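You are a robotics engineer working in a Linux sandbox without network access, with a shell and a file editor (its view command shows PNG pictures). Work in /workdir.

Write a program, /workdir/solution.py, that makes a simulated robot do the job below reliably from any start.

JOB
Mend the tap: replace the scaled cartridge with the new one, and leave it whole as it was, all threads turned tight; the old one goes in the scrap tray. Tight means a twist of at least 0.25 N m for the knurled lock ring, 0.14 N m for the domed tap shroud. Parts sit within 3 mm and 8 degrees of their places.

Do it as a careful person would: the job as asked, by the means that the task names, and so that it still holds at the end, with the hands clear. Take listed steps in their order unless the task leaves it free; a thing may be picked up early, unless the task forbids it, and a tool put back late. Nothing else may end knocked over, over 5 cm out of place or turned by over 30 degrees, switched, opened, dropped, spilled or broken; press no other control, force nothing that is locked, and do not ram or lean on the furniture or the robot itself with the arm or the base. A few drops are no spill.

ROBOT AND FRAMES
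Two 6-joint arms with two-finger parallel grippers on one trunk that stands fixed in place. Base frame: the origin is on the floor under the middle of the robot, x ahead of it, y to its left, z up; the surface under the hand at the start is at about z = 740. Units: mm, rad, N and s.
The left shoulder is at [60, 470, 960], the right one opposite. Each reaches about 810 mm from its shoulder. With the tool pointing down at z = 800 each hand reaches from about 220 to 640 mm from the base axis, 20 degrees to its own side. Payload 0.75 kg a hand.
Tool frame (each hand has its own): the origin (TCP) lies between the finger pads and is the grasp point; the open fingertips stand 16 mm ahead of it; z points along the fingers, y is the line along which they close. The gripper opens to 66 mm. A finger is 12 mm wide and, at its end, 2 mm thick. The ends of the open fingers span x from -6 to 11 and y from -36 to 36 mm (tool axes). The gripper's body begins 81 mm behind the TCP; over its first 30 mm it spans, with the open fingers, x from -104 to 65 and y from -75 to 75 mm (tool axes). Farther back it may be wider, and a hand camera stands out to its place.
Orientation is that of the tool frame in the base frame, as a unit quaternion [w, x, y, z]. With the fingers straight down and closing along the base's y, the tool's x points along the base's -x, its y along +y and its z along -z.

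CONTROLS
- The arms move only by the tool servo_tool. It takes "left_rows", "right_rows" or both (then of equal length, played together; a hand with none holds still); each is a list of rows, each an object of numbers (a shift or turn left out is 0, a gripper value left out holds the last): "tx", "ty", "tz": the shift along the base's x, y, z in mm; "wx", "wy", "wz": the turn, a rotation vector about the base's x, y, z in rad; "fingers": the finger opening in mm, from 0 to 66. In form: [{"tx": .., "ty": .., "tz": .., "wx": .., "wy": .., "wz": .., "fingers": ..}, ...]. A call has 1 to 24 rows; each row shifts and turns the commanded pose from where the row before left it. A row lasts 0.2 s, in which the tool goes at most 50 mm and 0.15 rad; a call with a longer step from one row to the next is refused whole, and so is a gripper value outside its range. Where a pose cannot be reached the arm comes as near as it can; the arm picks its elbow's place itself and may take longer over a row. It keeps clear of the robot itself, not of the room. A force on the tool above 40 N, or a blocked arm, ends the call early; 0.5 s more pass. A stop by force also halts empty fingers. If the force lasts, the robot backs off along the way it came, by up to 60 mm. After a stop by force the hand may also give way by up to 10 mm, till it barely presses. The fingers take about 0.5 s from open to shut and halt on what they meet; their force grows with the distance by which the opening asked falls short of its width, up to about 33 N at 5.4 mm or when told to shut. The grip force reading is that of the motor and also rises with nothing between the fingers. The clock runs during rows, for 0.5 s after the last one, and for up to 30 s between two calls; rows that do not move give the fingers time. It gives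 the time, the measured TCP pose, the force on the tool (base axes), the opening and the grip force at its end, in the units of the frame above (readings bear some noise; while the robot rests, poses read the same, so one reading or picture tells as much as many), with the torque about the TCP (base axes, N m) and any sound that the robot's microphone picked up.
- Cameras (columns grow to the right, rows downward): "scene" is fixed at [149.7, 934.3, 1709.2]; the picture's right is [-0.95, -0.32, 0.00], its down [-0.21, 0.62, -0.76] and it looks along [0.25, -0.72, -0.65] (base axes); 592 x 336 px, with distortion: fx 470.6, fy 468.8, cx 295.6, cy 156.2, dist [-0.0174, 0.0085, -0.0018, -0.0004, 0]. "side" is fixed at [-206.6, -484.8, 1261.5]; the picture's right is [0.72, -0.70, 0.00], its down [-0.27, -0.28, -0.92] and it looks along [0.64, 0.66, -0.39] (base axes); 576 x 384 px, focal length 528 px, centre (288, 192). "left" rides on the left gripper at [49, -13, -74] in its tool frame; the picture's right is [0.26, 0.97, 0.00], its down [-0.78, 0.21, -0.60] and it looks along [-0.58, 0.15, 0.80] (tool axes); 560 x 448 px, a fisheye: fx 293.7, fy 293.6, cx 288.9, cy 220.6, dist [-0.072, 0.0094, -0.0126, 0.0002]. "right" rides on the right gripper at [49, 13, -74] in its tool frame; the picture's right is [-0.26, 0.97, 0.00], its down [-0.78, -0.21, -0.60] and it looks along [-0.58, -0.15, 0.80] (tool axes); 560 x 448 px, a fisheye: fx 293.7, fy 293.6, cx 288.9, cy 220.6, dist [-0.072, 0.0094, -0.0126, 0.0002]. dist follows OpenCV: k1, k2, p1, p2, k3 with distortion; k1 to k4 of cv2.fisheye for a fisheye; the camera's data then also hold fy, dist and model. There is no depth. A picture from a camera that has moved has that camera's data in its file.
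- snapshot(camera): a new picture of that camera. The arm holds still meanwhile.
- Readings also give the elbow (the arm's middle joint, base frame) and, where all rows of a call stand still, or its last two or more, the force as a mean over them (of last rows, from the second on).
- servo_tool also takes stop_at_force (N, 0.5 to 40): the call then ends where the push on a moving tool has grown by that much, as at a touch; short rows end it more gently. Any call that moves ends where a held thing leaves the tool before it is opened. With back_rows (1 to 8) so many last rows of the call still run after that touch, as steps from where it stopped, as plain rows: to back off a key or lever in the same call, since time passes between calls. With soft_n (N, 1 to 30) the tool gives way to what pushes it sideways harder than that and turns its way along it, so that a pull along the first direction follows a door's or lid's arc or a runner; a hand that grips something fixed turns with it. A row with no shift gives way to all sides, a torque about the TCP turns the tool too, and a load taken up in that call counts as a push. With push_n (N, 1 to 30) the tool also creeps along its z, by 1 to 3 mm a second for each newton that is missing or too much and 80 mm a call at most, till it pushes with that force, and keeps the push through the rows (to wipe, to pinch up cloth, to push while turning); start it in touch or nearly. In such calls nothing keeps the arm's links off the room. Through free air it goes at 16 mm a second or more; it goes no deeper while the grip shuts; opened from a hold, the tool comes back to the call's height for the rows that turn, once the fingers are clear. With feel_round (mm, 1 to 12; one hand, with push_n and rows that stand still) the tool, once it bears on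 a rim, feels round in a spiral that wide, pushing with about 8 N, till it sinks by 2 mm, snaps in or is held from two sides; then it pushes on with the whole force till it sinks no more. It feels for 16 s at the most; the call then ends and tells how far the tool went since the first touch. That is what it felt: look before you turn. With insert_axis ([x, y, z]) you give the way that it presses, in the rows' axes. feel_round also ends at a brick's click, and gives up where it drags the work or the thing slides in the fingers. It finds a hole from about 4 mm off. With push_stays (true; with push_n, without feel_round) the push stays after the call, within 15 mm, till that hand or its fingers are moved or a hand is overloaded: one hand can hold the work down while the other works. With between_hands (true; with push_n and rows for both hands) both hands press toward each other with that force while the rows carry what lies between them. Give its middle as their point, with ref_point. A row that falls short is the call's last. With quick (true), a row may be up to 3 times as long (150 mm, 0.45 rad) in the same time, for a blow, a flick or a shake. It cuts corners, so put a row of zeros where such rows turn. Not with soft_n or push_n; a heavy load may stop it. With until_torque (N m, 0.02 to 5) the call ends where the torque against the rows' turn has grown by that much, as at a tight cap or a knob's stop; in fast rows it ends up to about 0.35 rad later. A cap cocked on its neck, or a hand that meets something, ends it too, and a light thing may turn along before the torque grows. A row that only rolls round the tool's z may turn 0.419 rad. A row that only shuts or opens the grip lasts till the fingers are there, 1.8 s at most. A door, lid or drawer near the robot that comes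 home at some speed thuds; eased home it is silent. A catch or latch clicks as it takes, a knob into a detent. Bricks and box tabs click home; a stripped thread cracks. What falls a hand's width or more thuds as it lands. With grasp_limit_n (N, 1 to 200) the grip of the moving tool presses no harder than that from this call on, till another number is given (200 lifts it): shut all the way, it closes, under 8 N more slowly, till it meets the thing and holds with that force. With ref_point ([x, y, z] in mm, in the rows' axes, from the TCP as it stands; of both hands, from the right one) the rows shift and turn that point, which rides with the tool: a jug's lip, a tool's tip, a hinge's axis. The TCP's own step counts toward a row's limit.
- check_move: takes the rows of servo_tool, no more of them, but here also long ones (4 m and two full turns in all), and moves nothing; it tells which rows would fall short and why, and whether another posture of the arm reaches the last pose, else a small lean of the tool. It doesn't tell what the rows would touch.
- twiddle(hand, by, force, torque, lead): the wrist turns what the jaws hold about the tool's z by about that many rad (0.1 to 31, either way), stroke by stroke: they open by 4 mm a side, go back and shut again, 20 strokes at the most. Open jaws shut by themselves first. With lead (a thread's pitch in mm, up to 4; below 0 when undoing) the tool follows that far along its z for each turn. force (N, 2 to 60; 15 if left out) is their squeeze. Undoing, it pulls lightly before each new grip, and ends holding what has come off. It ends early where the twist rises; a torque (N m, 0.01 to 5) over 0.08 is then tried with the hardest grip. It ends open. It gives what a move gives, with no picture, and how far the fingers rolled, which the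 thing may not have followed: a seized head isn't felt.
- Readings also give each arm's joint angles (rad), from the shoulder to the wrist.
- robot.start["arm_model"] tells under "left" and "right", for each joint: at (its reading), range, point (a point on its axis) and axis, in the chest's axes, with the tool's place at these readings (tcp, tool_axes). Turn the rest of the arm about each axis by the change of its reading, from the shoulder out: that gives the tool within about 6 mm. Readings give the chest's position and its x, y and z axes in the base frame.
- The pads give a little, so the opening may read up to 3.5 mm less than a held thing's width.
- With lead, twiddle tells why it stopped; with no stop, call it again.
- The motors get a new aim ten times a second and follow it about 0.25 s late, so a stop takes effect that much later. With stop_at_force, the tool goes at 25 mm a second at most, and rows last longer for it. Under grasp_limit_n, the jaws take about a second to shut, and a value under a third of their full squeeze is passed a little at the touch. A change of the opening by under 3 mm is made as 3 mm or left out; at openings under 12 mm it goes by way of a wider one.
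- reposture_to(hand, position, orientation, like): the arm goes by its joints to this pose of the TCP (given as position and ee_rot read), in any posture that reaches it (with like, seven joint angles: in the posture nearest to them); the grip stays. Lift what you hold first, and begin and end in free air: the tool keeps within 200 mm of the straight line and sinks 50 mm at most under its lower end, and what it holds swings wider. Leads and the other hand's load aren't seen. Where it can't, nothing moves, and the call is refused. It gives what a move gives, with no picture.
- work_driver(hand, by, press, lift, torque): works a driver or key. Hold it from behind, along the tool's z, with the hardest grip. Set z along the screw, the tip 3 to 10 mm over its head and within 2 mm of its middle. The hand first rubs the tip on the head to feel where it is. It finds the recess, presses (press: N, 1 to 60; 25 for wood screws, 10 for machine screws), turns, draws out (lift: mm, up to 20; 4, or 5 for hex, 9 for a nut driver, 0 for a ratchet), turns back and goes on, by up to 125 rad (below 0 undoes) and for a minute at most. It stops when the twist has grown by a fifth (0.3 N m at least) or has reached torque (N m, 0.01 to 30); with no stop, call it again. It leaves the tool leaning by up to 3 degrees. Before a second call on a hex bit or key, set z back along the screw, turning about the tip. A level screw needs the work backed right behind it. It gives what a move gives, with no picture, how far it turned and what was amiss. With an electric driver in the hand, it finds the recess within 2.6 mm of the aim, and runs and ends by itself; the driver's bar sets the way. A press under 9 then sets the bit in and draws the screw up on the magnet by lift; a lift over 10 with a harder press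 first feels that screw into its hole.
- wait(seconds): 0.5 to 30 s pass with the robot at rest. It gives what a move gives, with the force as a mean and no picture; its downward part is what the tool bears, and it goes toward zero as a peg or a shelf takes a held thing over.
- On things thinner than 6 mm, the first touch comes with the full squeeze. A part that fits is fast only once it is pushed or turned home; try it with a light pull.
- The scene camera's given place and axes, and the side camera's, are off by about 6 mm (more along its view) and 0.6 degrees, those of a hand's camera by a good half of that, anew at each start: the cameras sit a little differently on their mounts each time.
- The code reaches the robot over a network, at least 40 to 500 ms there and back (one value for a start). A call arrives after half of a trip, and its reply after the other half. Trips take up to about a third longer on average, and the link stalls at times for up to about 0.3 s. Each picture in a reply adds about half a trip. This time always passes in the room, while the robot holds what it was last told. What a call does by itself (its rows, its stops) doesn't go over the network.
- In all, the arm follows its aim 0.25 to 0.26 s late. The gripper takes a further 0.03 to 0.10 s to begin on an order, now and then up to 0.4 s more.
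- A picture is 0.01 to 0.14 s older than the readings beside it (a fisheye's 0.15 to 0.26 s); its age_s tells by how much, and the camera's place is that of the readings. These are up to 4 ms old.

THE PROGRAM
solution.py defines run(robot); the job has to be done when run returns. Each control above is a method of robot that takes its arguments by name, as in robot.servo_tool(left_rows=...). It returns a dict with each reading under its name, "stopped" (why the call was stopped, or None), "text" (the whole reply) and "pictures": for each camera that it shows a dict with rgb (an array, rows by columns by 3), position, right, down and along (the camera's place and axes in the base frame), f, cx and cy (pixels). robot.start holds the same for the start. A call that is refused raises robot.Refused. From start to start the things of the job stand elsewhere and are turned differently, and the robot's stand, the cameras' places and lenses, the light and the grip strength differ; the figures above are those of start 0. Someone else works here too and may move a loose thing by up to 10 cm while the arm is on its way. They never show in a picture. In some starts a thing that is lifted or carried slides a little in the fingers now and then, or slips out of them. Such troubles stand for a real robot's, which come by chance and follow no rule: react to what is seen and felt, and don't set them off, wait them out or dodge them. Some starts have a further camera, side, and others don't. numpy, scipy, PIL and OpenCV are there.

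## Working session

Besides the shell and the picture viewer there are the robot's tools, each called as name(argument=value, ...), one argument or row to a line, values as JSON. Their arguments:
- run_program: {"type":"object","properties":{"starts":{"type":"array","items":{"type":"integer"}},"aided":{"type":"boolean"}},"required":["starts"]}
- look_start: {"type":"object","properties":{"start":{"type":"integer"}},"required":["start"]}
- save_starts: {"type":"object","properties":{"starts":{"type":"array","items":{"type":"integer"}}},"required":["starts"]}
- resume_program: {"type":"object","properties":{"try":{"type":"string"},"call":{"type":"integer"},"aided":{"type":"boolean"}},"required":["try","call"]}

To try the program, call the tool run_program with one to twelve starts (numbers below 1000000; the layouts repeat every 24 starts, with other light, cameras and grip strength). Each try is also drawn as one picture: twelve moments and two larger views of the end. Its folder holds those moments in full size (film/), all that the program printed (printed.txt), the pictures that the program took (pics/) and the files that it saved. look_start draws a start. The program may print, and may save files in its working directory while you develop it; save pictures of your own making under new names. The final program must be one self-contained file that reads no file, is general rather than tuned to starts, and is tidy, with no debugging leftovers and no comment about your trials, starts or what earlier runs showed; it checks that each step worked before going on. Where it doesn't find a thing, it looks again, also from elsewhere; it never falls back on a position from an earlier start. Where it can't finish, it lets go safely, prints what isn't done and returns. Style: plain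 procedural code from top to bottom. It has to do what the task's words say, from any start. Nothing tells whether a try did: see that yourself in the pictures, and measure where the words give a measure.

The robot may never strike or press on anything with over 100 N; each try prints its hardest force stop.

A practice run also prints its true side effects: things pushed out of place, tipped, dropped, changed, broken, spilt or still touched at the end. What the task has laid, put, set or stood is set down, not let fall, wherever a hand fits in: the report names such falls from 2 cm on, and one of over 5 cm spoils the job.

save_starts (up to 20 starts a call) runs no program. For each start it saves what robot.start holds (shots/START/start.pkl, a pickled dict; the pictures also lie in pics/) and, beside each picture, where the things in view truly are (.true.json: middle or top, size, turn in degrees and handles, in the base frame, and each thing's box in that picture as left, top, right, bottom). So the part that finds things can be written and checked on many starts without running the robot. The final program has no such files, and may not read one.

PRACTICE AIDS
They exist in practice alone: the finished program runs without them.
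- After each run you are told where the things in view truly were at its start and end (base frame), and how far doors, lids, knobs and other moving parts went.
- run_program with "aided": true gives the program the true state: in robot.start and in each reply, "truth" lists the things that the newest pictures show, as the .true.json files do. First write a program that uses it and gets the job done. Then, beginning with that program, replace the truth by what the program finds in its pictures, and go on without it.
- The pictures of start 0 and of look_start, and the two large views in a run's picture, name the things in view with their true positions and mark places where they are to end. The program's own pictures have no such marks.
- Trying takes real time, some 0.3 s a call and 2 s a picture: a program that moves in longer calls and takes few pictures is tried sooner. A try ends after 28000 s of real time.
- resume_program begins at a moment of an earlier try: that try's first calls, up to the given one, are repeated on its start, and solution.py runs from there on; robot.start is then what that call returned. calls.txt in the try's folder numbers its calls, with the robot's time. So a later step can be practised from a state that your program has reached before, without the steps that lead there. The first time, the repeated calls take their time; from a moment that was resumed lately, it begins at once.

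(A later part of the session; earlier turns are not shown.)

View /workdir/tmp/a.png

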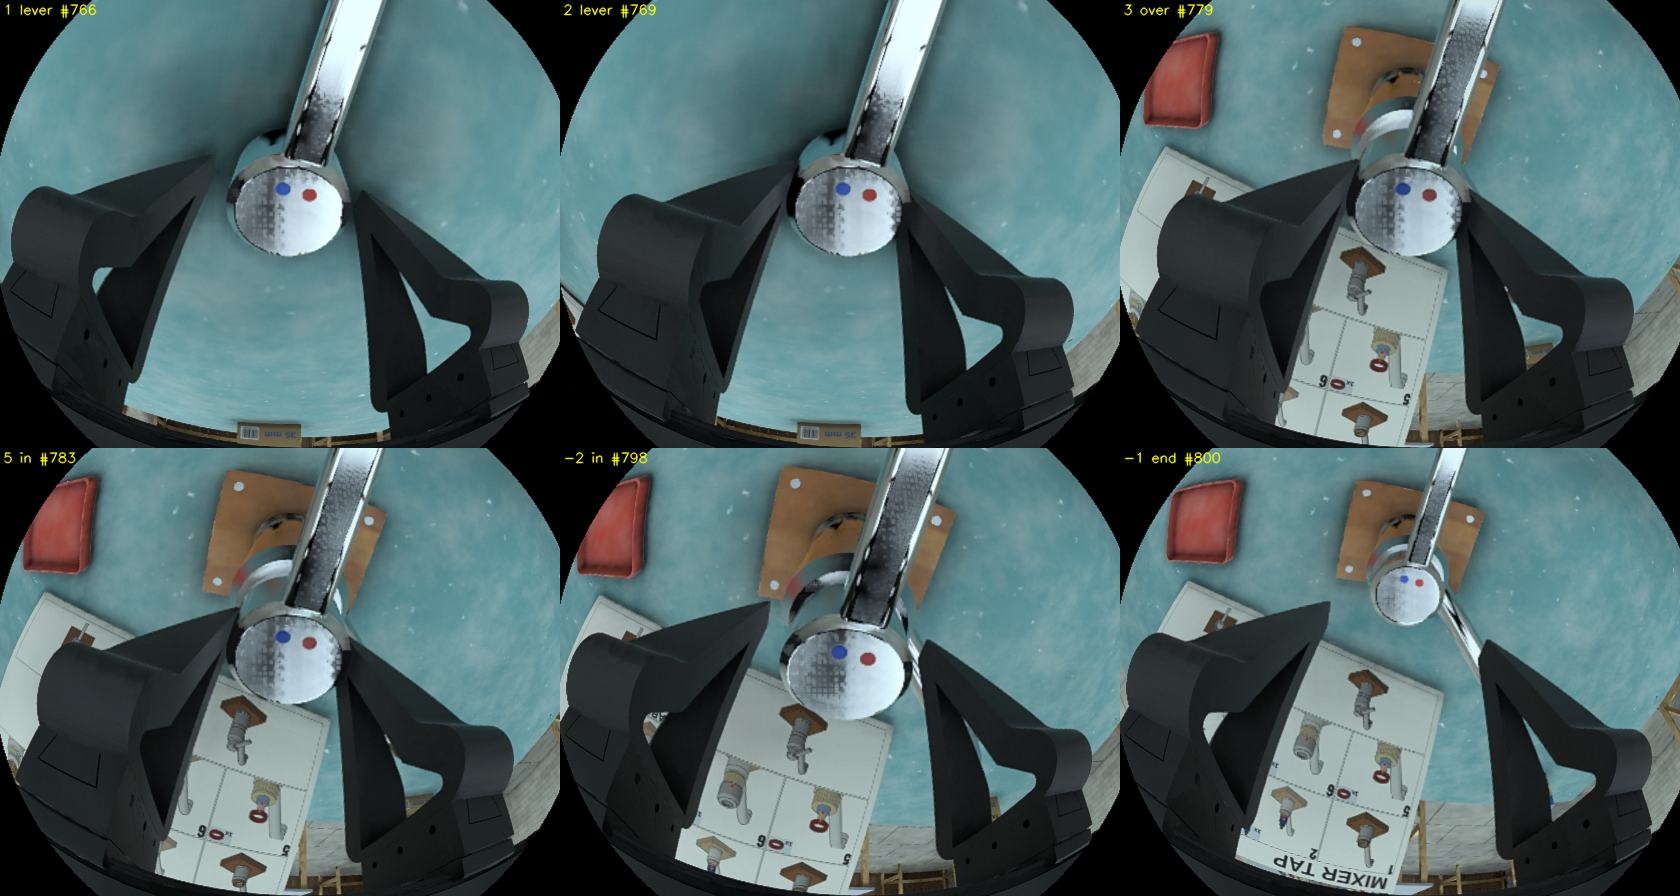

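```bash
cd /workdir; ls; ls src tmp; cat build.sh; cat src/a_arm.py
```

```text
build.sh
pics
runs
shots
solution.py
src
start0
tmp
src:
a_arm.py
b_cam.py
c_see.py
dev.py

tmp:
a.png
b.png
ba1.py
ba2.py
c1.txt
c2.txt
cal.py
cal0.pkl
cal11.pkl
cal12.pkl
cal6.pkl
e1.py
e10.py
e11.py
e12.py
e13.py
e14.py
e15.py
e2.py
e3.py
e4.py
e5.py
e6.py
e7.py
e8.py
e9.py
fing.py
fitk.py
kin.py
lib0.py
lib1.py
m_left0.png
m_left1.png
m_right0.png
m_right1.png
m_scene0.png
m_scene1.png
m_side0.png
m_side1.png
mont.py
off.py
pl.py
plot.py
pv.py
sag.py
sol.py
summ.py
t1.py
t2.py
t3.py
t4.py
tex.py
vis.py
#!/bin/bash
# usage: build.sh experiment.py  (dev build)
cd /workdir/src; cat [a-c]_*.py $(ls [d-z]_*.py 2>/dev/null) dev.py > ../tmp/sol.py; cat ../tmp/sol.py ${1:+../$1} > ../solution.py
"""Mend the mixer tap: strip it, swap the cartridge, and build it up again.

Lengths are in mm and angles in rad. Poses are true ones: the program first
measures the errors of the arm and its camera against the pattern of the table.
"""
from types import SimpleNamespace

import cv2
import numpy as np
from scipy.ndimage import map_coordinates
from scipy.optimize import least_squares
from scipy.spatial.transform import Rotation

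# ---------------------------------------------------------------- the robot
TABLE = 740.0
UP = np.array([0.0, 0.0, 1.0])
DOWN = np.diag([-1.0, 1.0, -1.0])
LINKS = np.array([[0, 0, 0], [59.55, 0, 300], [300, 0, 0], [0, 0, 0], [0, 0, 0], [199.8, 0, 0]])
JOINT_LOW = np.array([-3.0, -1.7, 0.42, -3.0, -1.75, -2.95])
JOINT_HIGH = np.array([3.0, 1.19, 3.0, 3.0, 2.1, 2.95])
DEAD_BAND = np.array([5.5, 15.0, 9.0, 1.5, 2.0, 5.0]) / 1000   # friction holds a joint this far from its aim
TIP = 16.0                                                     # fingertips ahead of the TCP
PAD_X = 3.0                                                    # middle of the pads, along the tool's x
OPEN = 66.0

S = SimpleNamespace()   # all that is known in this run


class Trouble(Exception):
    """A step that could not be done."""


def turn(vector):
    return cv2.Rodrigues(np.asarray(vector, float))[0]


def turn_vector(matrix):
    return Rotation.from_matrix(matrix).as_rotvec()


def about_z(angle):
    return turn(UP * angle)


def wrap(angle, period=2 * np.pi):
    return (angle + period / 2) % period - period / 2


def at(xy, z):
    return np.array([xy[0], xy[1], z], float)


def heading(angle):
    return np.array([np.cos(angle), np.sin(angle), 0.0])


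def bearing(vector):
    return np.arctan2(vector[1], vector[0])


def apart(a, b):
    return np.hypot(a[0] - b[0], a[1] - b[1])


# ---------------------------------------------------------------- kinematics
def forward(hand, q):
    """Tool position, tool axes and Jacobian of the ideal arm."""
    side = -1 if hand == "left" else 1
    axes = np.array([[0, 0, side], [0, 1, 0], [0, 1, 0], [side, 0, 0], [0, 1, 0], [side, 0, 0]])
    p, R, points, directions = S.shoulder[hand], np.eye(3), [], []
    for axis, link, angle in zip(axes, LINKS, q - np.array([0, 0, np.pi / 2, 0, 0, 0])):
        points.append(p)
        directions.append(R @ axis)
        R = R @ turn(axis * angle)
        p = p + R @ link
    jacobian = np.r_[np.cross(directions, p - np.array(points)).T, np.transpose(directions)]
    return p, R @ np.array([[0, 0, 1], [0, 1, 0], [-1, 0, 0]]), jacobian


def inverse(hand, p, R, q):
    """Joint angles of the ideal arm for a pose, near q."""
    q, weight = np.array(q, float), np.array([1, 1, 1, 200, 200, 200])
    for _ in range(60):
        here, axes, jacobian = forward(hand, q)
        error = np.r_[p - here, turn_vector(R @ axes.T)] * weight
        if np.linalg.norm(error) < 0.01:
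            break
        jacobian = jacobian * weight[:, None]
        step = np.linalg.solve(jacobian.T @ jacobian + 20 * np.eye(6), jacobian.T @ error)
        q += step * min(1, 0.3 / (abs(step).max() + 1e-9))
        q[2] = max(q[2], 0.22)
    return q


def read_pose(hand):
    w, x, y, z = S.reading[hand + "_ee_rot"]
    return np.array(S.reading[hand + "_position"], float), Rotation.from_quat([x, y, z, w]).as_matrix()


def joints(hand):
    return inverse(hand, *read_pose(hand), np.delete(S.reading[hand + "_joint angles"], 2))


def true_pose(hand, q, errors):
    """The errors: six joint offsets, the camera's shift and turn, the shoulder's shift and turn (mm, mrad)."""
    p, R, _ = forward(hand, q + errors[:6] / 1000)
    lean, shoulder = turn(errors[15:] / 1000), S.shoulder[hand]
    return shoulder + errors[12:15] + lean @ (p - shoulder), lean @ R


def tool(hand):
    return true_pose(hand, joints(hand), S.errors[hand])


def joints_for(hand, p, R, near):
    """The joint readings at which the tool truly has this pose."""
    errors, shoulder = S.errors[hand], S.shoulder[hand]
    lean, offsets = turn(errors[15:] / 1000).T, errors[:6] / 1000
    return inverse(hand, shoulder + lean @ (p - shoulder - errors[12:15]), lean @ R, near + offsets) - offsets


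def outward(hand, xy):
    return bearing(at(xy, 0) - S.shoulder[hand])


def hand_axes(hand, xy, roll=0.0, lean=0.0):
    """Fingers down, rolled from the plane of the arm and leaning away from the shoulder."""
    return about_z(outward(hand, xy)) @ turn([0, -lean, 0]) @ about_z(roll) @ DOWN


def posture(hand, p, R):
    """The joint readings for a pose with the elbow up and the forearm unrolled."""
    side = -1 if hand == "left" else 1
    out = outward(hand, p - 200 * R[:, 2])
    roll = wrap(np.arctan2(R[1, 1], R[0, 1]) - np.pi / 2 - out)
    return joints_for(hand, p, R, np.array([side * out, 0.6, 1.1, 0, 1.3, -side * roll]))


def reachable(hand, p, R):
    q = posture(hand, p, R)
    inside = np.all(q > JOINT_LOW) and np.all(q < JOINT_HIGH) and q[4] > 0.2
    return bool(inside and np.linalg.norm(true_pose(hand, q, S.errors[hand])[0] - p) < 0.5)


# ---------------------------------------------------------------- motion
def servo(hand, rows, **options):
    for first in range(0, len(rows), 24):
        S.reading = S.robot.servo_tool(**{hand + "_rows": rows[first:first + 24]}, **options)
        if S.reading["stopped"]:
            S.aim[hand] = joints(hand)
            break
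    return S.reading["stopped"]


def row(shift, spin=(0, 0, 0)):
    return dict(zip(("tx", "ty", "tz", "wx", "wy", "wz"), map(float, (*shift, *spin))))


def command(hand, q):
    """The pose that has to be commanded for the joints to be drawn to q in spite of their weight."""
    radius = 306 * np.sin(q[1] + 0.196) + 300 * np.sin(q[1] + q[2])
    return forward(hand, q - np.array([0, 0.07 * (radius - 200), 0, 0, 14, 0]) / 1000)[:2]


def aim_along(hand, aims, rest=1, **options):
    """Lead the joints' aims through these angles. The arm follows them as far as friction and contact let it."""
    poses, rows = [command(hand, q) for q in [S.aim[hand], *aims]], []
    for (p0, R0), (p1, R1) in zip(poses, poses[1:]):
        shift, spin = p1 - p0, turn_vector(R1 @ R0.T)
        only_rolls = np.linalg.norm(shift) < 1e-6 and np.linalg.norm(np.cross(spin, R0[:, 2])) < 1e-6
        pieces = int(max(np.linalg.norm(shift) / 49, np.linalg.norm(spin) / (0.41 if only_rolls else 0.148))) + 1
        rows += [row(shift.round(5) / pieces, spin / pieces)] * pieces
    S.aim[hand] = aims[-1]
    return servo(hand, rows + [{}] * rest, **options)


def follow(hand, path, rest=1, free=True, **options):
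    """Lead the joints along a path, a row for each point, taking up their dead bands as they reverse.

    In free air the place where the joints end tells anew where their aims lie.
    """
    q = first = joints(hand)
    slack, aims = np.clip(S.aim[hand] - q, -DEAD_BAND, DEAD_BAND), []
    for ahead in path:
        moving = abs(ahead - q) * len(path) > 0.0004
        slack = np.where(moving, DEAD_BAND * np.sign(ahead - q), slack * 0.7 ** (1 / len(path)))
        if not aims and len(path) > 1:
            aims.append(q + slack)
        q = ahead
        aims.append(q + slack)
    stopped = aim_along(hand, aims, rest, **options)
    if free and not stopped:
        lag = np.clip(S.aim[hand] - joints(hand), -DEAD_BAND, DEAD_BAND)
        S.aim[hand] = joints(hand) + np.where(abs(q - first) > 0.06, slack, lag)
    return stopped


def move(hand, p, R=None, step=35.0, rest=1, **options):
    """Go straight to a pose, by at most so many mm in a row, turning the way that the wrist allows."""
    q = joints(hand)
    p0, R0 = true_pose(hand, q, S.errors[hand])
    R = R0 if R is None else R
    roll = wrap(bearing(R[:, 1]) - bearing(R0[:, 1]))
    if abs(roll) > 1.0:
        goal = posture(hand, p, R)
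        side = -1 if hand == "left" else 1
        expected = side * ((goal[0] - q[0]) - (goal[5] - q[5]))
        roll = expected + wrap(roll - expected)
    lean = turn_vector(R @ (about_z(roll) @ R0).T)
    count = int(max(np.linalg.norm(p - p0) / step, (abs(roll) + np.linalg.norm(lean)) / 0.135)) + 1
    path = []
    for part in np.arange(1, count + 1) / count:
        q = joints_for(hand, p0 + part * (p - p0), turn(part * lean) @ about_z(part * roll) @ R0, q)
        path.append(q)
    return follow(hand, path, rest, **options)


def trim(hand, p, R, point=np.zeros(3), across=0.6, along=1.0, angle=0.016, tries=10):
    """Close in on a pose in free air, above all with this point of the tool.

    The wrist, which sticks least, makes the finest steps.
    """
    weight = np.array([1, 1, 0.5, 30, 30, 30])
    for _ in range(tries):
        here, axes = tool(hand)
        error = np.r_[p + R @ point - here - axes @ point, turn_vector(R @ axes.T)]
        if np.hypot(*error[:2]) < across and abs(error[2]) < along and np.linalg.norm(error[3:]) < angle:
            return True
        q = joints(hand)
        jacobian = forward(hand, q)[2]
        jacobian[:3] += np.cross(jacobian[3:].T, axes @ point).T
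        for used in ([3, 4, 5], [2, 3, 4, 5], [0, 2, 3, 4, 5], [0, 1, 2, 3, 4, 5]):
            step = np.zeros(6)
            step[used] = np.linalg.lstsq(jacobian[:, used] * weight[:, None], error * weight, rcond=0.004)[0]
            left = error - jacobian @ step
            if abs(left[2]) < 0.7 * along and np.linalg.norm(left[3:]) < 0.7 * angle:
                break
        follow(hand, [q + 0.85 * step])
    return False


def spin(hand, angle, rest=1, **options):
    """Roll the wrist alone, anticlockwise as seen from above."""
    roll = np.array([0, 0, 0, 0, 0, angle if hand == "left" else -angle])
    count = int(abs(angle) / 2.8) + 1
    return aim_along(hand, [S.aim[hand] + roll * (k + 1) / count for k in range(count)], rest, **options)


def relax(hand):
    """Stop pressing on whatever the hand or its load touches."""
    aim_along(hand, [joints(hand)], rest=2)


def set_fingers(hand, opening, **options):
    servo(hand, [{"fingers": float(np.clip(opening, 0, OPEN))}, {}], **options)
    return S.reading[hand + "_grip_width"]
```

```bash
cd /workdir; cat src/b_cam.py src/c_see.py src/dev.py
```

```text
# ---------------------------------------------------------------- cameras
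TABLE_COLOUR = np.float32([100, 145, 150])
CHART_ORIGIN = np.array([160, -380])     # the chart of the table's pattern has one pixel a mm
CHART_SIZE = (600, 980)
ERROR_SPREAD = np.r_[20, 15, 15, 50, 40, 50, [4] * 3, [7] * 3, [5] * 3, 8, 8, 1]


def given_pose(picture):
    u, _, v = np.linalg.svd(np.array([picture["right"], picture["down"], picture["along"]], float).T)
    return np.array(picture["position"], float), u @ v


def camera_pose(hand, q, errors):
    p, R = true_pose(hand, q, errors)
    offset, axes = S.mount[hand]
    return p + R @ (offset + errors[6:9]), R @ turn(errors[9:12] / 1000) @ axes


def lens(picture, points):
    """Pixels of points that are given in the camera's axes."""
    x, y, z = np.moveaxis(np.asarray(points, float), -1, 0)
    k = picture.get("dist", np.zeros(5))
    if picture.get("model") == "fisheye":
        radius = np.hypot(x, y) + 1e-9
        angle = np.minimum(np.arctan2(radius, z), 1.3)
        scale = angle * np.polyval([k[3], k[2], k[1], k[0], 1], angle ** 2) / radius
    else:
        z = np.maximum(z, 1)
        scale = np.polyval([k[1], k[0], 1], np.minimum((x * x + y * y) / z ** 2, 2)) / z
    return np.stack([picture["f"] * x * scale + picture["cx"],
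                     picture.get("fy", picture["f"]) * y * scale + picture["cy"]], -1)


def project(view, points):
    return lens(view.picture, (np.asarray(points, float) - view.p) @ view.R)


def sample(image, pixels, outside=0.0):
    """Values of an image at a two-dimensional array of pixels."""
    pixels = pixels.astype(np.float32)
    return cv2.remap(image, pixels[..., 0], pixels[..., 1], cv2.INTER_LINEAR, borderValue=(outside,) * 3)


def blur(image, sigma):
    return cv2.GaussianBlur(image.astype(np.float32), (0, 0), sigma)


def make_view(picture, p, R):
    """A picture with its pose; the colours are scaled so that the table always looks the same."""
    rgb = picture["rgb"].astype(np.float32)
    pixels = blur(rgb, 2)[::3, ::3].reshape(-1, 3) + 1
    pixels = pixels[pixels.sum(1) > 0.6 * np.percentile(pixels.sum(1), 75)]
    pixels = pixels[abs(np.log(pixels[:, 2] / pixels[:, 1])) < 0.25]
    teal = np.log(pixels[:, 1] * pixels[:, 2] / pixels[:, 0] ** 2) / 2
    rgb *= TABLE_COLOUR / np.median(pixels[teal > np.percentile(teal, 90) - 0.15], 0)
    r, g, b = np.moveaxis(np.log((blur(rgb, 1.5) + 3) / (TABLE_COLOUR + 3)), -1, 0)
    other = (abs(r - (g + b) / 2) > 0.2) | (abs(b - g) > 0.1) | (g < -0.6) | (g > 0.4)
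    _, labels, stats, _ = cv2.connectedComponentsWithStats(other.astype(np.uint8))
    bare = (~other | (stats[:, 4] < 80)[labels]).astype(np.float32)
    return SimpleNamespace(picture=picture, p=p, R=R, rgb=rgb, bare=bare)


def snap(hand):
    picture = S.robot.snapshot(camera=hand)["pictures"][hand]
    p, R = given_pose(picture)
    if hand not in S.mount:
        tcp, axes = read_pose(hand)
        S.mount[hand] = ((p - tcp) @ axes, axes.T @ R)
    offset, axes = S.mount[hand]
    q = inverse(hand, p - R @ axes.T @ offset, R @ axes.T, joints(hand))
    view = make_view(picture, *camera_pose(hand, q, S.errors[hand]))
    view.hand, view.q, view.opening = hand, q, S.reading[hand + "_grip_width"]
    return view


# ---------------------------------------------------------------- the table's pattern as a ruler
def table_pixels(view):
    """For each cell of the chart its pixel in the view, and how finely the view resolves it."""
    cells = np.stack(np.meshgrid(*(np.arange(0, n, 4) + 1.5 for n in CHART_SIZE), indexing="ij"), -1) + CHART_ORIGIN
    local = (np.dstack([cells, np.full(cells.shape[:2], TABLE)]) - view.p) @ view.R
    distance = np.linalg.norm(local, axis=2)
    grain = distance ** 2 / (view.p[2] - TABLE) / view.picture["f"]
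    fineness = (local[..., 2] > 0.5 * distance) * (grain < 2.4) / (0.6 + grain ** 2)
    return (cv2.resize(a.astype(np.float32), CHART_SIZE[::-1]) for a in (lens(view.picture, local), fineness))


def table_pattern(view):
    """The mottling of the bare table as seen from above, and a weight for each cell."""
    pixels, fineness = table_pixels(view)
    inner = cv2.erode(view.bare, np.ones((7, 7)), borderType=cv2.BORDER_CONSTANT, borderValue=0)
    mask = ((sample(inner, pixels) > 0.9) & (fineness > 0.05)).astype(np.float32)
    grey = sample(blur(np.log(view.rgb @ np.float32([0.5, 0.3, 0.2]) + 5), 0.5), pixels) * mask
    fine, broad = (blur(grey, sigma) / (blur(mask, sigma) + 1e-4) for sigma in (1.2, 5))
    return np.clip(fine - broad, -0.05, 0.08) * mask, fineness * mask


def match_patterns(first, second, reach, half=16, spacing=20):
    """Pairs of table points at which two patterns show the same patch."""
    shared = cv2.blur(((first[1] > 0) & (second[1] > 0)).astype(np.float32), (2 * half + 1,) * 2)
    wide, pairs = half + reach, []
    for i, j in np.argwhere(shared[wide:-wide:spacing, wide:-wide:spacing] > 0.93) * spacing + wide:
        score = cv2.matchTemplate(second[0][i - wide:i + wide + 1, j - wide:j + wide + 1],
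                                  first[0][i - half:i + half + 1, j - half:j + half + 1], cv2.TM_CCOEFF_NORMED)
        a, b = np.unravel_index(score.argmax(), score.shape)
        if score[a, b] < 0.5 or not (0 < a < 2 * reach and 0 < b < 2 * reach):
            continue
        shift = [k - reach + (s[2] - s[0]) / (2 * (2 * s[1] - s[0] - s[2]) + 1e-9)
                 for k, s in ((a, score[a - 1:a + 2, b]), (b, score[a, b - 1:b + 2]))]
        pairs.append([[i, j], [i + shift[0], j + shift[1]]])
    pairs = np.reshape(pairs, (-1, 2, 2)) + CHART_ORIGIN
    return np.dstack([pairs, np.full((len(pairs), 2), TABLE)])


def on_table(p, R, rays):
    rays = rays @ R.T
    return (p + rays * (TABLE - p[2]) / rays[:, 2:])[:, :2]


def robust_fit(misfit, prior, start, scales):
    """Least squares in which misfits beyond a scale, which shrinks from round to round, count little."""
    x = np.array(start, float)
    for scale in scales:
        r = np.r_[misfit(x), prior(x)]
        slopes = np.array([np.r_[misfit(x + step), prior(x + step)] - r for step in np.eye(len(x)) * 1e-3]).T * 1e3
        weight = 1 / (1 + (r / scale) ** 2)
        weight[len(r) - len(prior(x)):] = 1
        x -= np.linalg.solve(slopes.T @ (slopes * weight[:, None]) + 1e-9 * np.eye(len(x)), slopes.T @ (weight * r))
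    return x


def tie_views(view, others, reach):
    """Lines of sight to the same table points, between a view and those that overlap it most."""
    pattern = table_pattern(view)
    patterns = [table_pattern(other) for other in others]
    overlap = [((pattern[1] > 0) & (second[1] > 0)).sum() for second in patterns]
    ties = []
    for k in np.argsort(overlap)[::-1][:4]:
        pairs = match_patterns(pattern, patterns[k], reach, spacing=28)
        other = others[k]
        ties.append((view, other, (pairs[:, 0] - view.p) @ view.R, (pairs[:, 1] - other.p) @ other.R))
    return ties


def finger_edges(hand, views):
    """Lines of sight to the end edges of the open fingers, each with the side that it belongs to."""
    grey = blur(np.percentile([view.rgb.mean(2) for view in views], 60, axis=0), 0.8)
    offset, axes = S.mount[hand]
    errors, found = S.errors[hand], []
    offset, axes = offset + errors[6:9], turn(errors[9:12] / 1000) @ axes
    for side in (-1, 1):
        x, y = np.meshgrid(np.linspace(1.5, 5.5, 5), side * np.arange(29, 38, 0.05), indexing="ij")
        rays = (np.dstack([x, y, np.full(x.shape, TIP)]) - offset) @ axes
        profile = sample(grey, lens(views[0].picture, rays)).mean(0)
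        fall = np.clip(profile[:-8] - profile[8:], 0, None)
        fall = np.clip(fall - 0.6 * fall.max(), 0, None)
        found.append((side, rays[2, 4 + int(round(fall @ np.arange(len(fall)) / (fall.sum() + 1e-9)))]))
    return found


def fit_errors(hand, views, ties, edges, scales):
    """Find the arm's errors from the table points that its views share. Returns the share of them that agree."""
    def misfit(errors):
        poses = {id(view): camera_pose(hand, view.q, errors) for view in views}
        gaps = [on_table(*poses[id(a)], rays_a) - on_table(*poses.get(id(b), (b.p, b.R)), rays_b)
                for a, b, rays_a, rays_b in ties]
        return np.concatenate(gaps).ravel()

    def prior(errors):
        offset, axes = S.mount[hand][0] + errors[6:9], turn(errors[9:12] / 1000) @ S.mount[hand][1]
        gaps = [offset[1] + (axes @ ray)[1] * (TIP - offset[2]) / (axes @ ray)[2] - side * views[0].opening / 2
                for side, ray in edges]
        return np.r_[1.5 * errors / ERROR_SPREAD, 6 * np.array(gaps)]

    S.errors[hand] = robust_fit(misfit, prior, S.errors[hand], scales)
    for view in views:
        view.p, view.R = camera_pose(hand, view.q, S.errors[hand])
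    return np.mean(abs(misfit(S.errors[hand])) < 0.8)


def survey(hand, poses):
    """Take pictures from these poses and refine the arm's errors with each."""
    views = [view for view in S.views if view.hand == hand]
    for p, R in poses:
        move(hand, p, R, rest=3)
        view = snap(hand)
        if S.views:
            S.ties[hand] += tie_views(view, S.views, 26)
        S.views.append(view)
        views.append(view)
        if len(S.views) > 1:
            fit_errors(hand, views, S.ties[hand], [], (10, 5, 3, 1.5, 1))


def finish_survey(hand):
    """Match all of an arm's views closely, bring in its fingertips, and draw the chart."""
    views = [view for view in S.views if view.hand == hand]
    for reach in (8, 4):
        S.ties[hand] = [tie for view in views for tie in tie_views(view, [v for v in S.views if v is not view], reach)]
        agreeing = fit_errors(hand, views, S.ties[hand], finger_edges(hand, views), (2, 1, 0.5, 0.5))
    count = sum(len(tie[2]) for tie in S.ties[hand])
    if agreeing < 0.7 or count < 100:
        raise Trouble("the %s arm could not be measured against the table" % hand)
    for view in views:
        add_to_chart(view)
    return agreeing, count


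def add_to_chart(view):
    pattern, weight = table_pattern(view)
    total = S.chart[1] + weight
    S.chart = ((S.chart[0] * S.chart[1] + pattern * weight) / (total + 1e-9), total)


def look(hand):
    """A new picture from the hand, its pose refined against the chart."""
    view = snap(hand)
    pairs = match_patterns(table_pattern(view), S.chart, 7, spacing=14)
    view.drift = np.zeros(6)
    if len(pairs) >= 8:
        rays = (pairs[:, 0] - view.p) @ view.R
        view.drift = robust_fit(
            lambda x: (on_table(view.p + x[:3], turn(x[3:] / 1000) @ view.R, rays) - pairs[:, 1, :2]).ravel(),
            lambda x: x * [1, 1, 1, 0.3, 0.3, 0.3], np.zeros(6), (3, 1, 0.5, 0.5))
        view.p, view.R = view.p + view.drift[:3], turn(view.drift[3:] / 1000) @ view.R
    return view


def begin(robot):
    S.robot, S.reading = robot, robot.start
    hands = ("left", "right")
    chest = np.array(robot.start["chest position"], float).round()
    S.shoulder = {hand: chest + robot.start["arm_model"][hand]["point"][1] for hand in hands}
    S.errors = {hand: np.zeros(18) for hand in hands}
    S.aim = {hand: joints(hand) for hand in hands}
    S.ties = {hand: [] for hand in hands}
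    S.mount, S.views = {}, []
    S.chart = (np.zeros(CHART_SIZE, np.float32), np.zeros(CHART_SIZE, np.float32))


# ---------------------------------------------------------------- finding things
BLOCK_TOP = 768.5
SCREWS = np.array([[42, 52, 0], [42, -52, 0], [-42, 52, 0], [-42, -52, 0]])


def plan(view, centre, z, half, grain):
    """The view as seen from above on a level plane, with x along the rows and y along the columns."""
    steps = np.arange(-half, half + grain / 2, grain)
    points = np.stack(np.broadcast_arrays(centre[0] + steps[:, None], centre[1] + steps, z), -1)
    return sample(view.rgb, project(view, points))


def peak(score, centre, grain):
    """Where a plan's score is highest, finer than its grain, and how high."""
    i, j = np.clip(np.unravel_index(score.argmax(), score.shape), 1, np.array(score.shape) - 2)
    fine = [np.clip((s[2] - s[0]) / (2 * (2 * s[1] - s[0] - s[2]) + 1e-9), -1, 1) for s in (score[i - 1:i + 2, j], score[i, j - 1:j + 2])]
    return np.asarray(centre[:2]) + (np.array([i, j]) + fine - (np.array(score.shape) - 1) / 2) * grain, score[i, j]


def ring_mean(image, inner, outer, grain):
    """For each cell of a plan the mean over a ring round it."""
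    steps = np.arange(-int(outer / grain) - 1, int(outer / grain) + 2) * grain
    radius = np.hypot(steps[:, None], steps)
    kernel = np.clip(np.minimum(radius - inner if inner else outer, outer - radius) / grain + 0.5, 0, 1)
    return cv2.filter2D(image.astype(np.float32), -1, kernel / kernel.sum(), borderType=cv2.BORDER_CONSTANT)


def shifted(image, offset, grain):
    """A plan in which each cell holds what lies at this offset from it."""
    matrix = np.float32([[1, 0, -offset[1] / grain], [0, 1, -offset[0] / grain]])
    return cv2.warpAffine(image, matrix, image.shape[::-1])


def ramp(value, low, high):
    return np.clip((value - low) / (high - low), 0, 1)


def wooden(rgb):
    r, g, b = np.moveaxis(np.log(rgb + 8), -1, 0)
    return ramp(r - b, 0.2, 0.5) * ramp(g - b, 0.05, 0.2) * ramp(r - g, 0.05, 0.15)


def find_block(views):
    """Roughly where the tap's wooden block stands."""
    centre = (440, 100)
    wood = np.mean([wooden(plan(view, centre, BLOCK_TOP, 280, 3)) for view in views], 0)
    return peak(ring_mean(wood, 25, 66, 3), centre, 3)


def find_tap(views, near):
    """The tap's axis and turn, from the four screws of its block."""
    def screw_marks(view, centre, half, grain):
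        rgb = plan(view, centre, BLOCK_TOP, half, grain)
        pale = ring_mean(rgb[..., 2], 0, 3.5, grain) - ring_mean(rgb[..., 2], 4.5, 7, grain)
        return np.clip(pale / 80, 0, 1) * ramp(ring_mean(wooden(rgb), 5.5, 8, grain), 0.6, 0.9)

    marks = sum(screw_marks(view, near, 110, 1) for view in views)
    tries = [(*peak(sum(np.sqrt(shifted(marks, about_z(yaw) @ screw, 1)) for screw in SCREWS), near, 1), yaw)
             for yaw in np.arange(-np.pi / 2, np.pi / 2, 0.03)]
    axis, _, yaw = max(tries, key=lambda found: found[1])
    seen, model = [], []
    for screw in SCREWS:
        expected = axis + (about_z(yaw) @ screw)[:2]
        for view in views:
            place, score = peak(screw_marks(view, expected, 13, 0.25), expected, 0.25)
            if score > 0.5 and apart(place, expected) < 3:
                seen.append(place)
                model.append(screw)
    if len({tuple(screw) for screw in model}) < 3:
        return None
    fit = robust_fit(lambda x: (x[:2] + (model @ about_z(x[2] / 1000).T)[:, :2] - seen).ravel(), lambda x: 0 * x,
                     [*axis, yaw * 1000], (1, 0.5, 0.3))
    return fit[:2], fit[2] / 1000


# ---- development helpers
import pickle, os, time
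np.set_printoptions(suppress=True,precision=2,linewidth=200)
LOG=[]; VIEWS=[]
class Rec:
    def __init__(s,robot,n0=0):
        s.r=robot; s.start=robot.start; s.Refused=robot.Refused; s.n=n0; s.truth={}
    def __getattr__(s,n):
        def f(**k):
            r=getattr(s.r,n)(**k); s.n+=1
            LOG.append((s.n,n,k,{a:b for a,b in r.items() if a!='pictures'}))
            for t in r.get('truth',[]) or []:
                if 'centre' in t: s.truth[t['name']]=t
            return r
        return f
def slim(v):
    d=dict(vars(v)); d.pop('rgb',None); d.pop('bare',None); d['picture']=dict(d['picture']); return d
def fat(d):
    v=make_view(d['picture'],d['p'],d['R']); vars(v).update(d); return v
_look=look
def look(hand,tag=''):
    v=_look(hand); v.tag=tag; v.n=S.robot.n; v.tool=tool(hand); v.truth=dict(S.robot.truth); VIEWS.append(slim(v)); return v
def checkpoint(name):
    d={k:v for k,v in vars(S).items() if k not in('robot','views','ties','reading')}
    pickle.dump((S.robot.n,d,[slim(v) for v in S.views]),open('ck_%s.pkl'%name,'wb')); print('CK',name,S.robot.n)
def restore(robot,path):
    n,d,views=pickle.load(open(path,'rb')); vars(S).update(d); S.views=[fat(v) for v in views]; S.ties={'left':[],'right':[]}
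    S.robot=Rec(robot,n); S.reading=robot.start
    if 'left_position' not in S.reading: S.reading=S.robot.wait(seconds=0.5)
    if not hasattr(S,'aim'): S.aim={h:joints(h)+S.slack[h] for h in ('left','right')}
def dump():
    pickle.dump(LOG,open('log.pkl','wb')); pickle.dump(VIEWS,open('views.pkl','wb'))
def show(tag,h='left'):
    r=S.reading; p,R=tool(h)
    print('%s #%d'%(tag,S.robot.n),'p',p.round(1),'tilt',np.degrees(R[:2,2]).round(1),'yaw %.1f'%np.degrees(bearing(-R[:,0])),'F',r[h+'_ft_force'],'M',r[h+'_moment'],'w',r[h+'_grip_width'],r[h+'_gripper_force'],'lag',((S.aim[h]-joints(h))*1000).round(0).astype(int),extra(r))
def extra(r):
    return ' | '.join(l for l in r['text'].split('\n') if not l.startswith(('time','left_','right_','chest','left joints','right joints','truth')))[:300]
def tr(*names):
    for t in S.robot.truth.values():
        if any(n in t['name'] for n in names): print('   T',t['name'],t['centre'],t['size'],'yaw',t['yaw'],'tilt',t['tilt'],t['foot_top_z'])
def twid(h,**k):
    S.reading=S.robot.twiddle(hand=h,**k); show('twiddle %s'%k,h)
def go(h,p,R,point=np.zeros(3),**k):
    move(h,p,R,**k); return trim(h,p,R,point)
def rest(h,n=2): servo(h,[{}]*n)
def T(name):
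    t=[t for t in S.robot.truth.values() if name in t['name']][0]; c=np.array(t['centre'],float); yaw=np.radians(t['yaw'])
    if 'cart' in t['name']: c=c-1.5*heading(yaw-np.pi/2)
    if 'lever' in t['name']: c=c-36*heading(yaw-np.pi/2)
    c=at(S.axis,0)+about_z(S.yaw)@(c-[*getattr(S,'true_axis',(470,135)),0])
    return c[:2],yaw-np.pi/2+S.yaw
```

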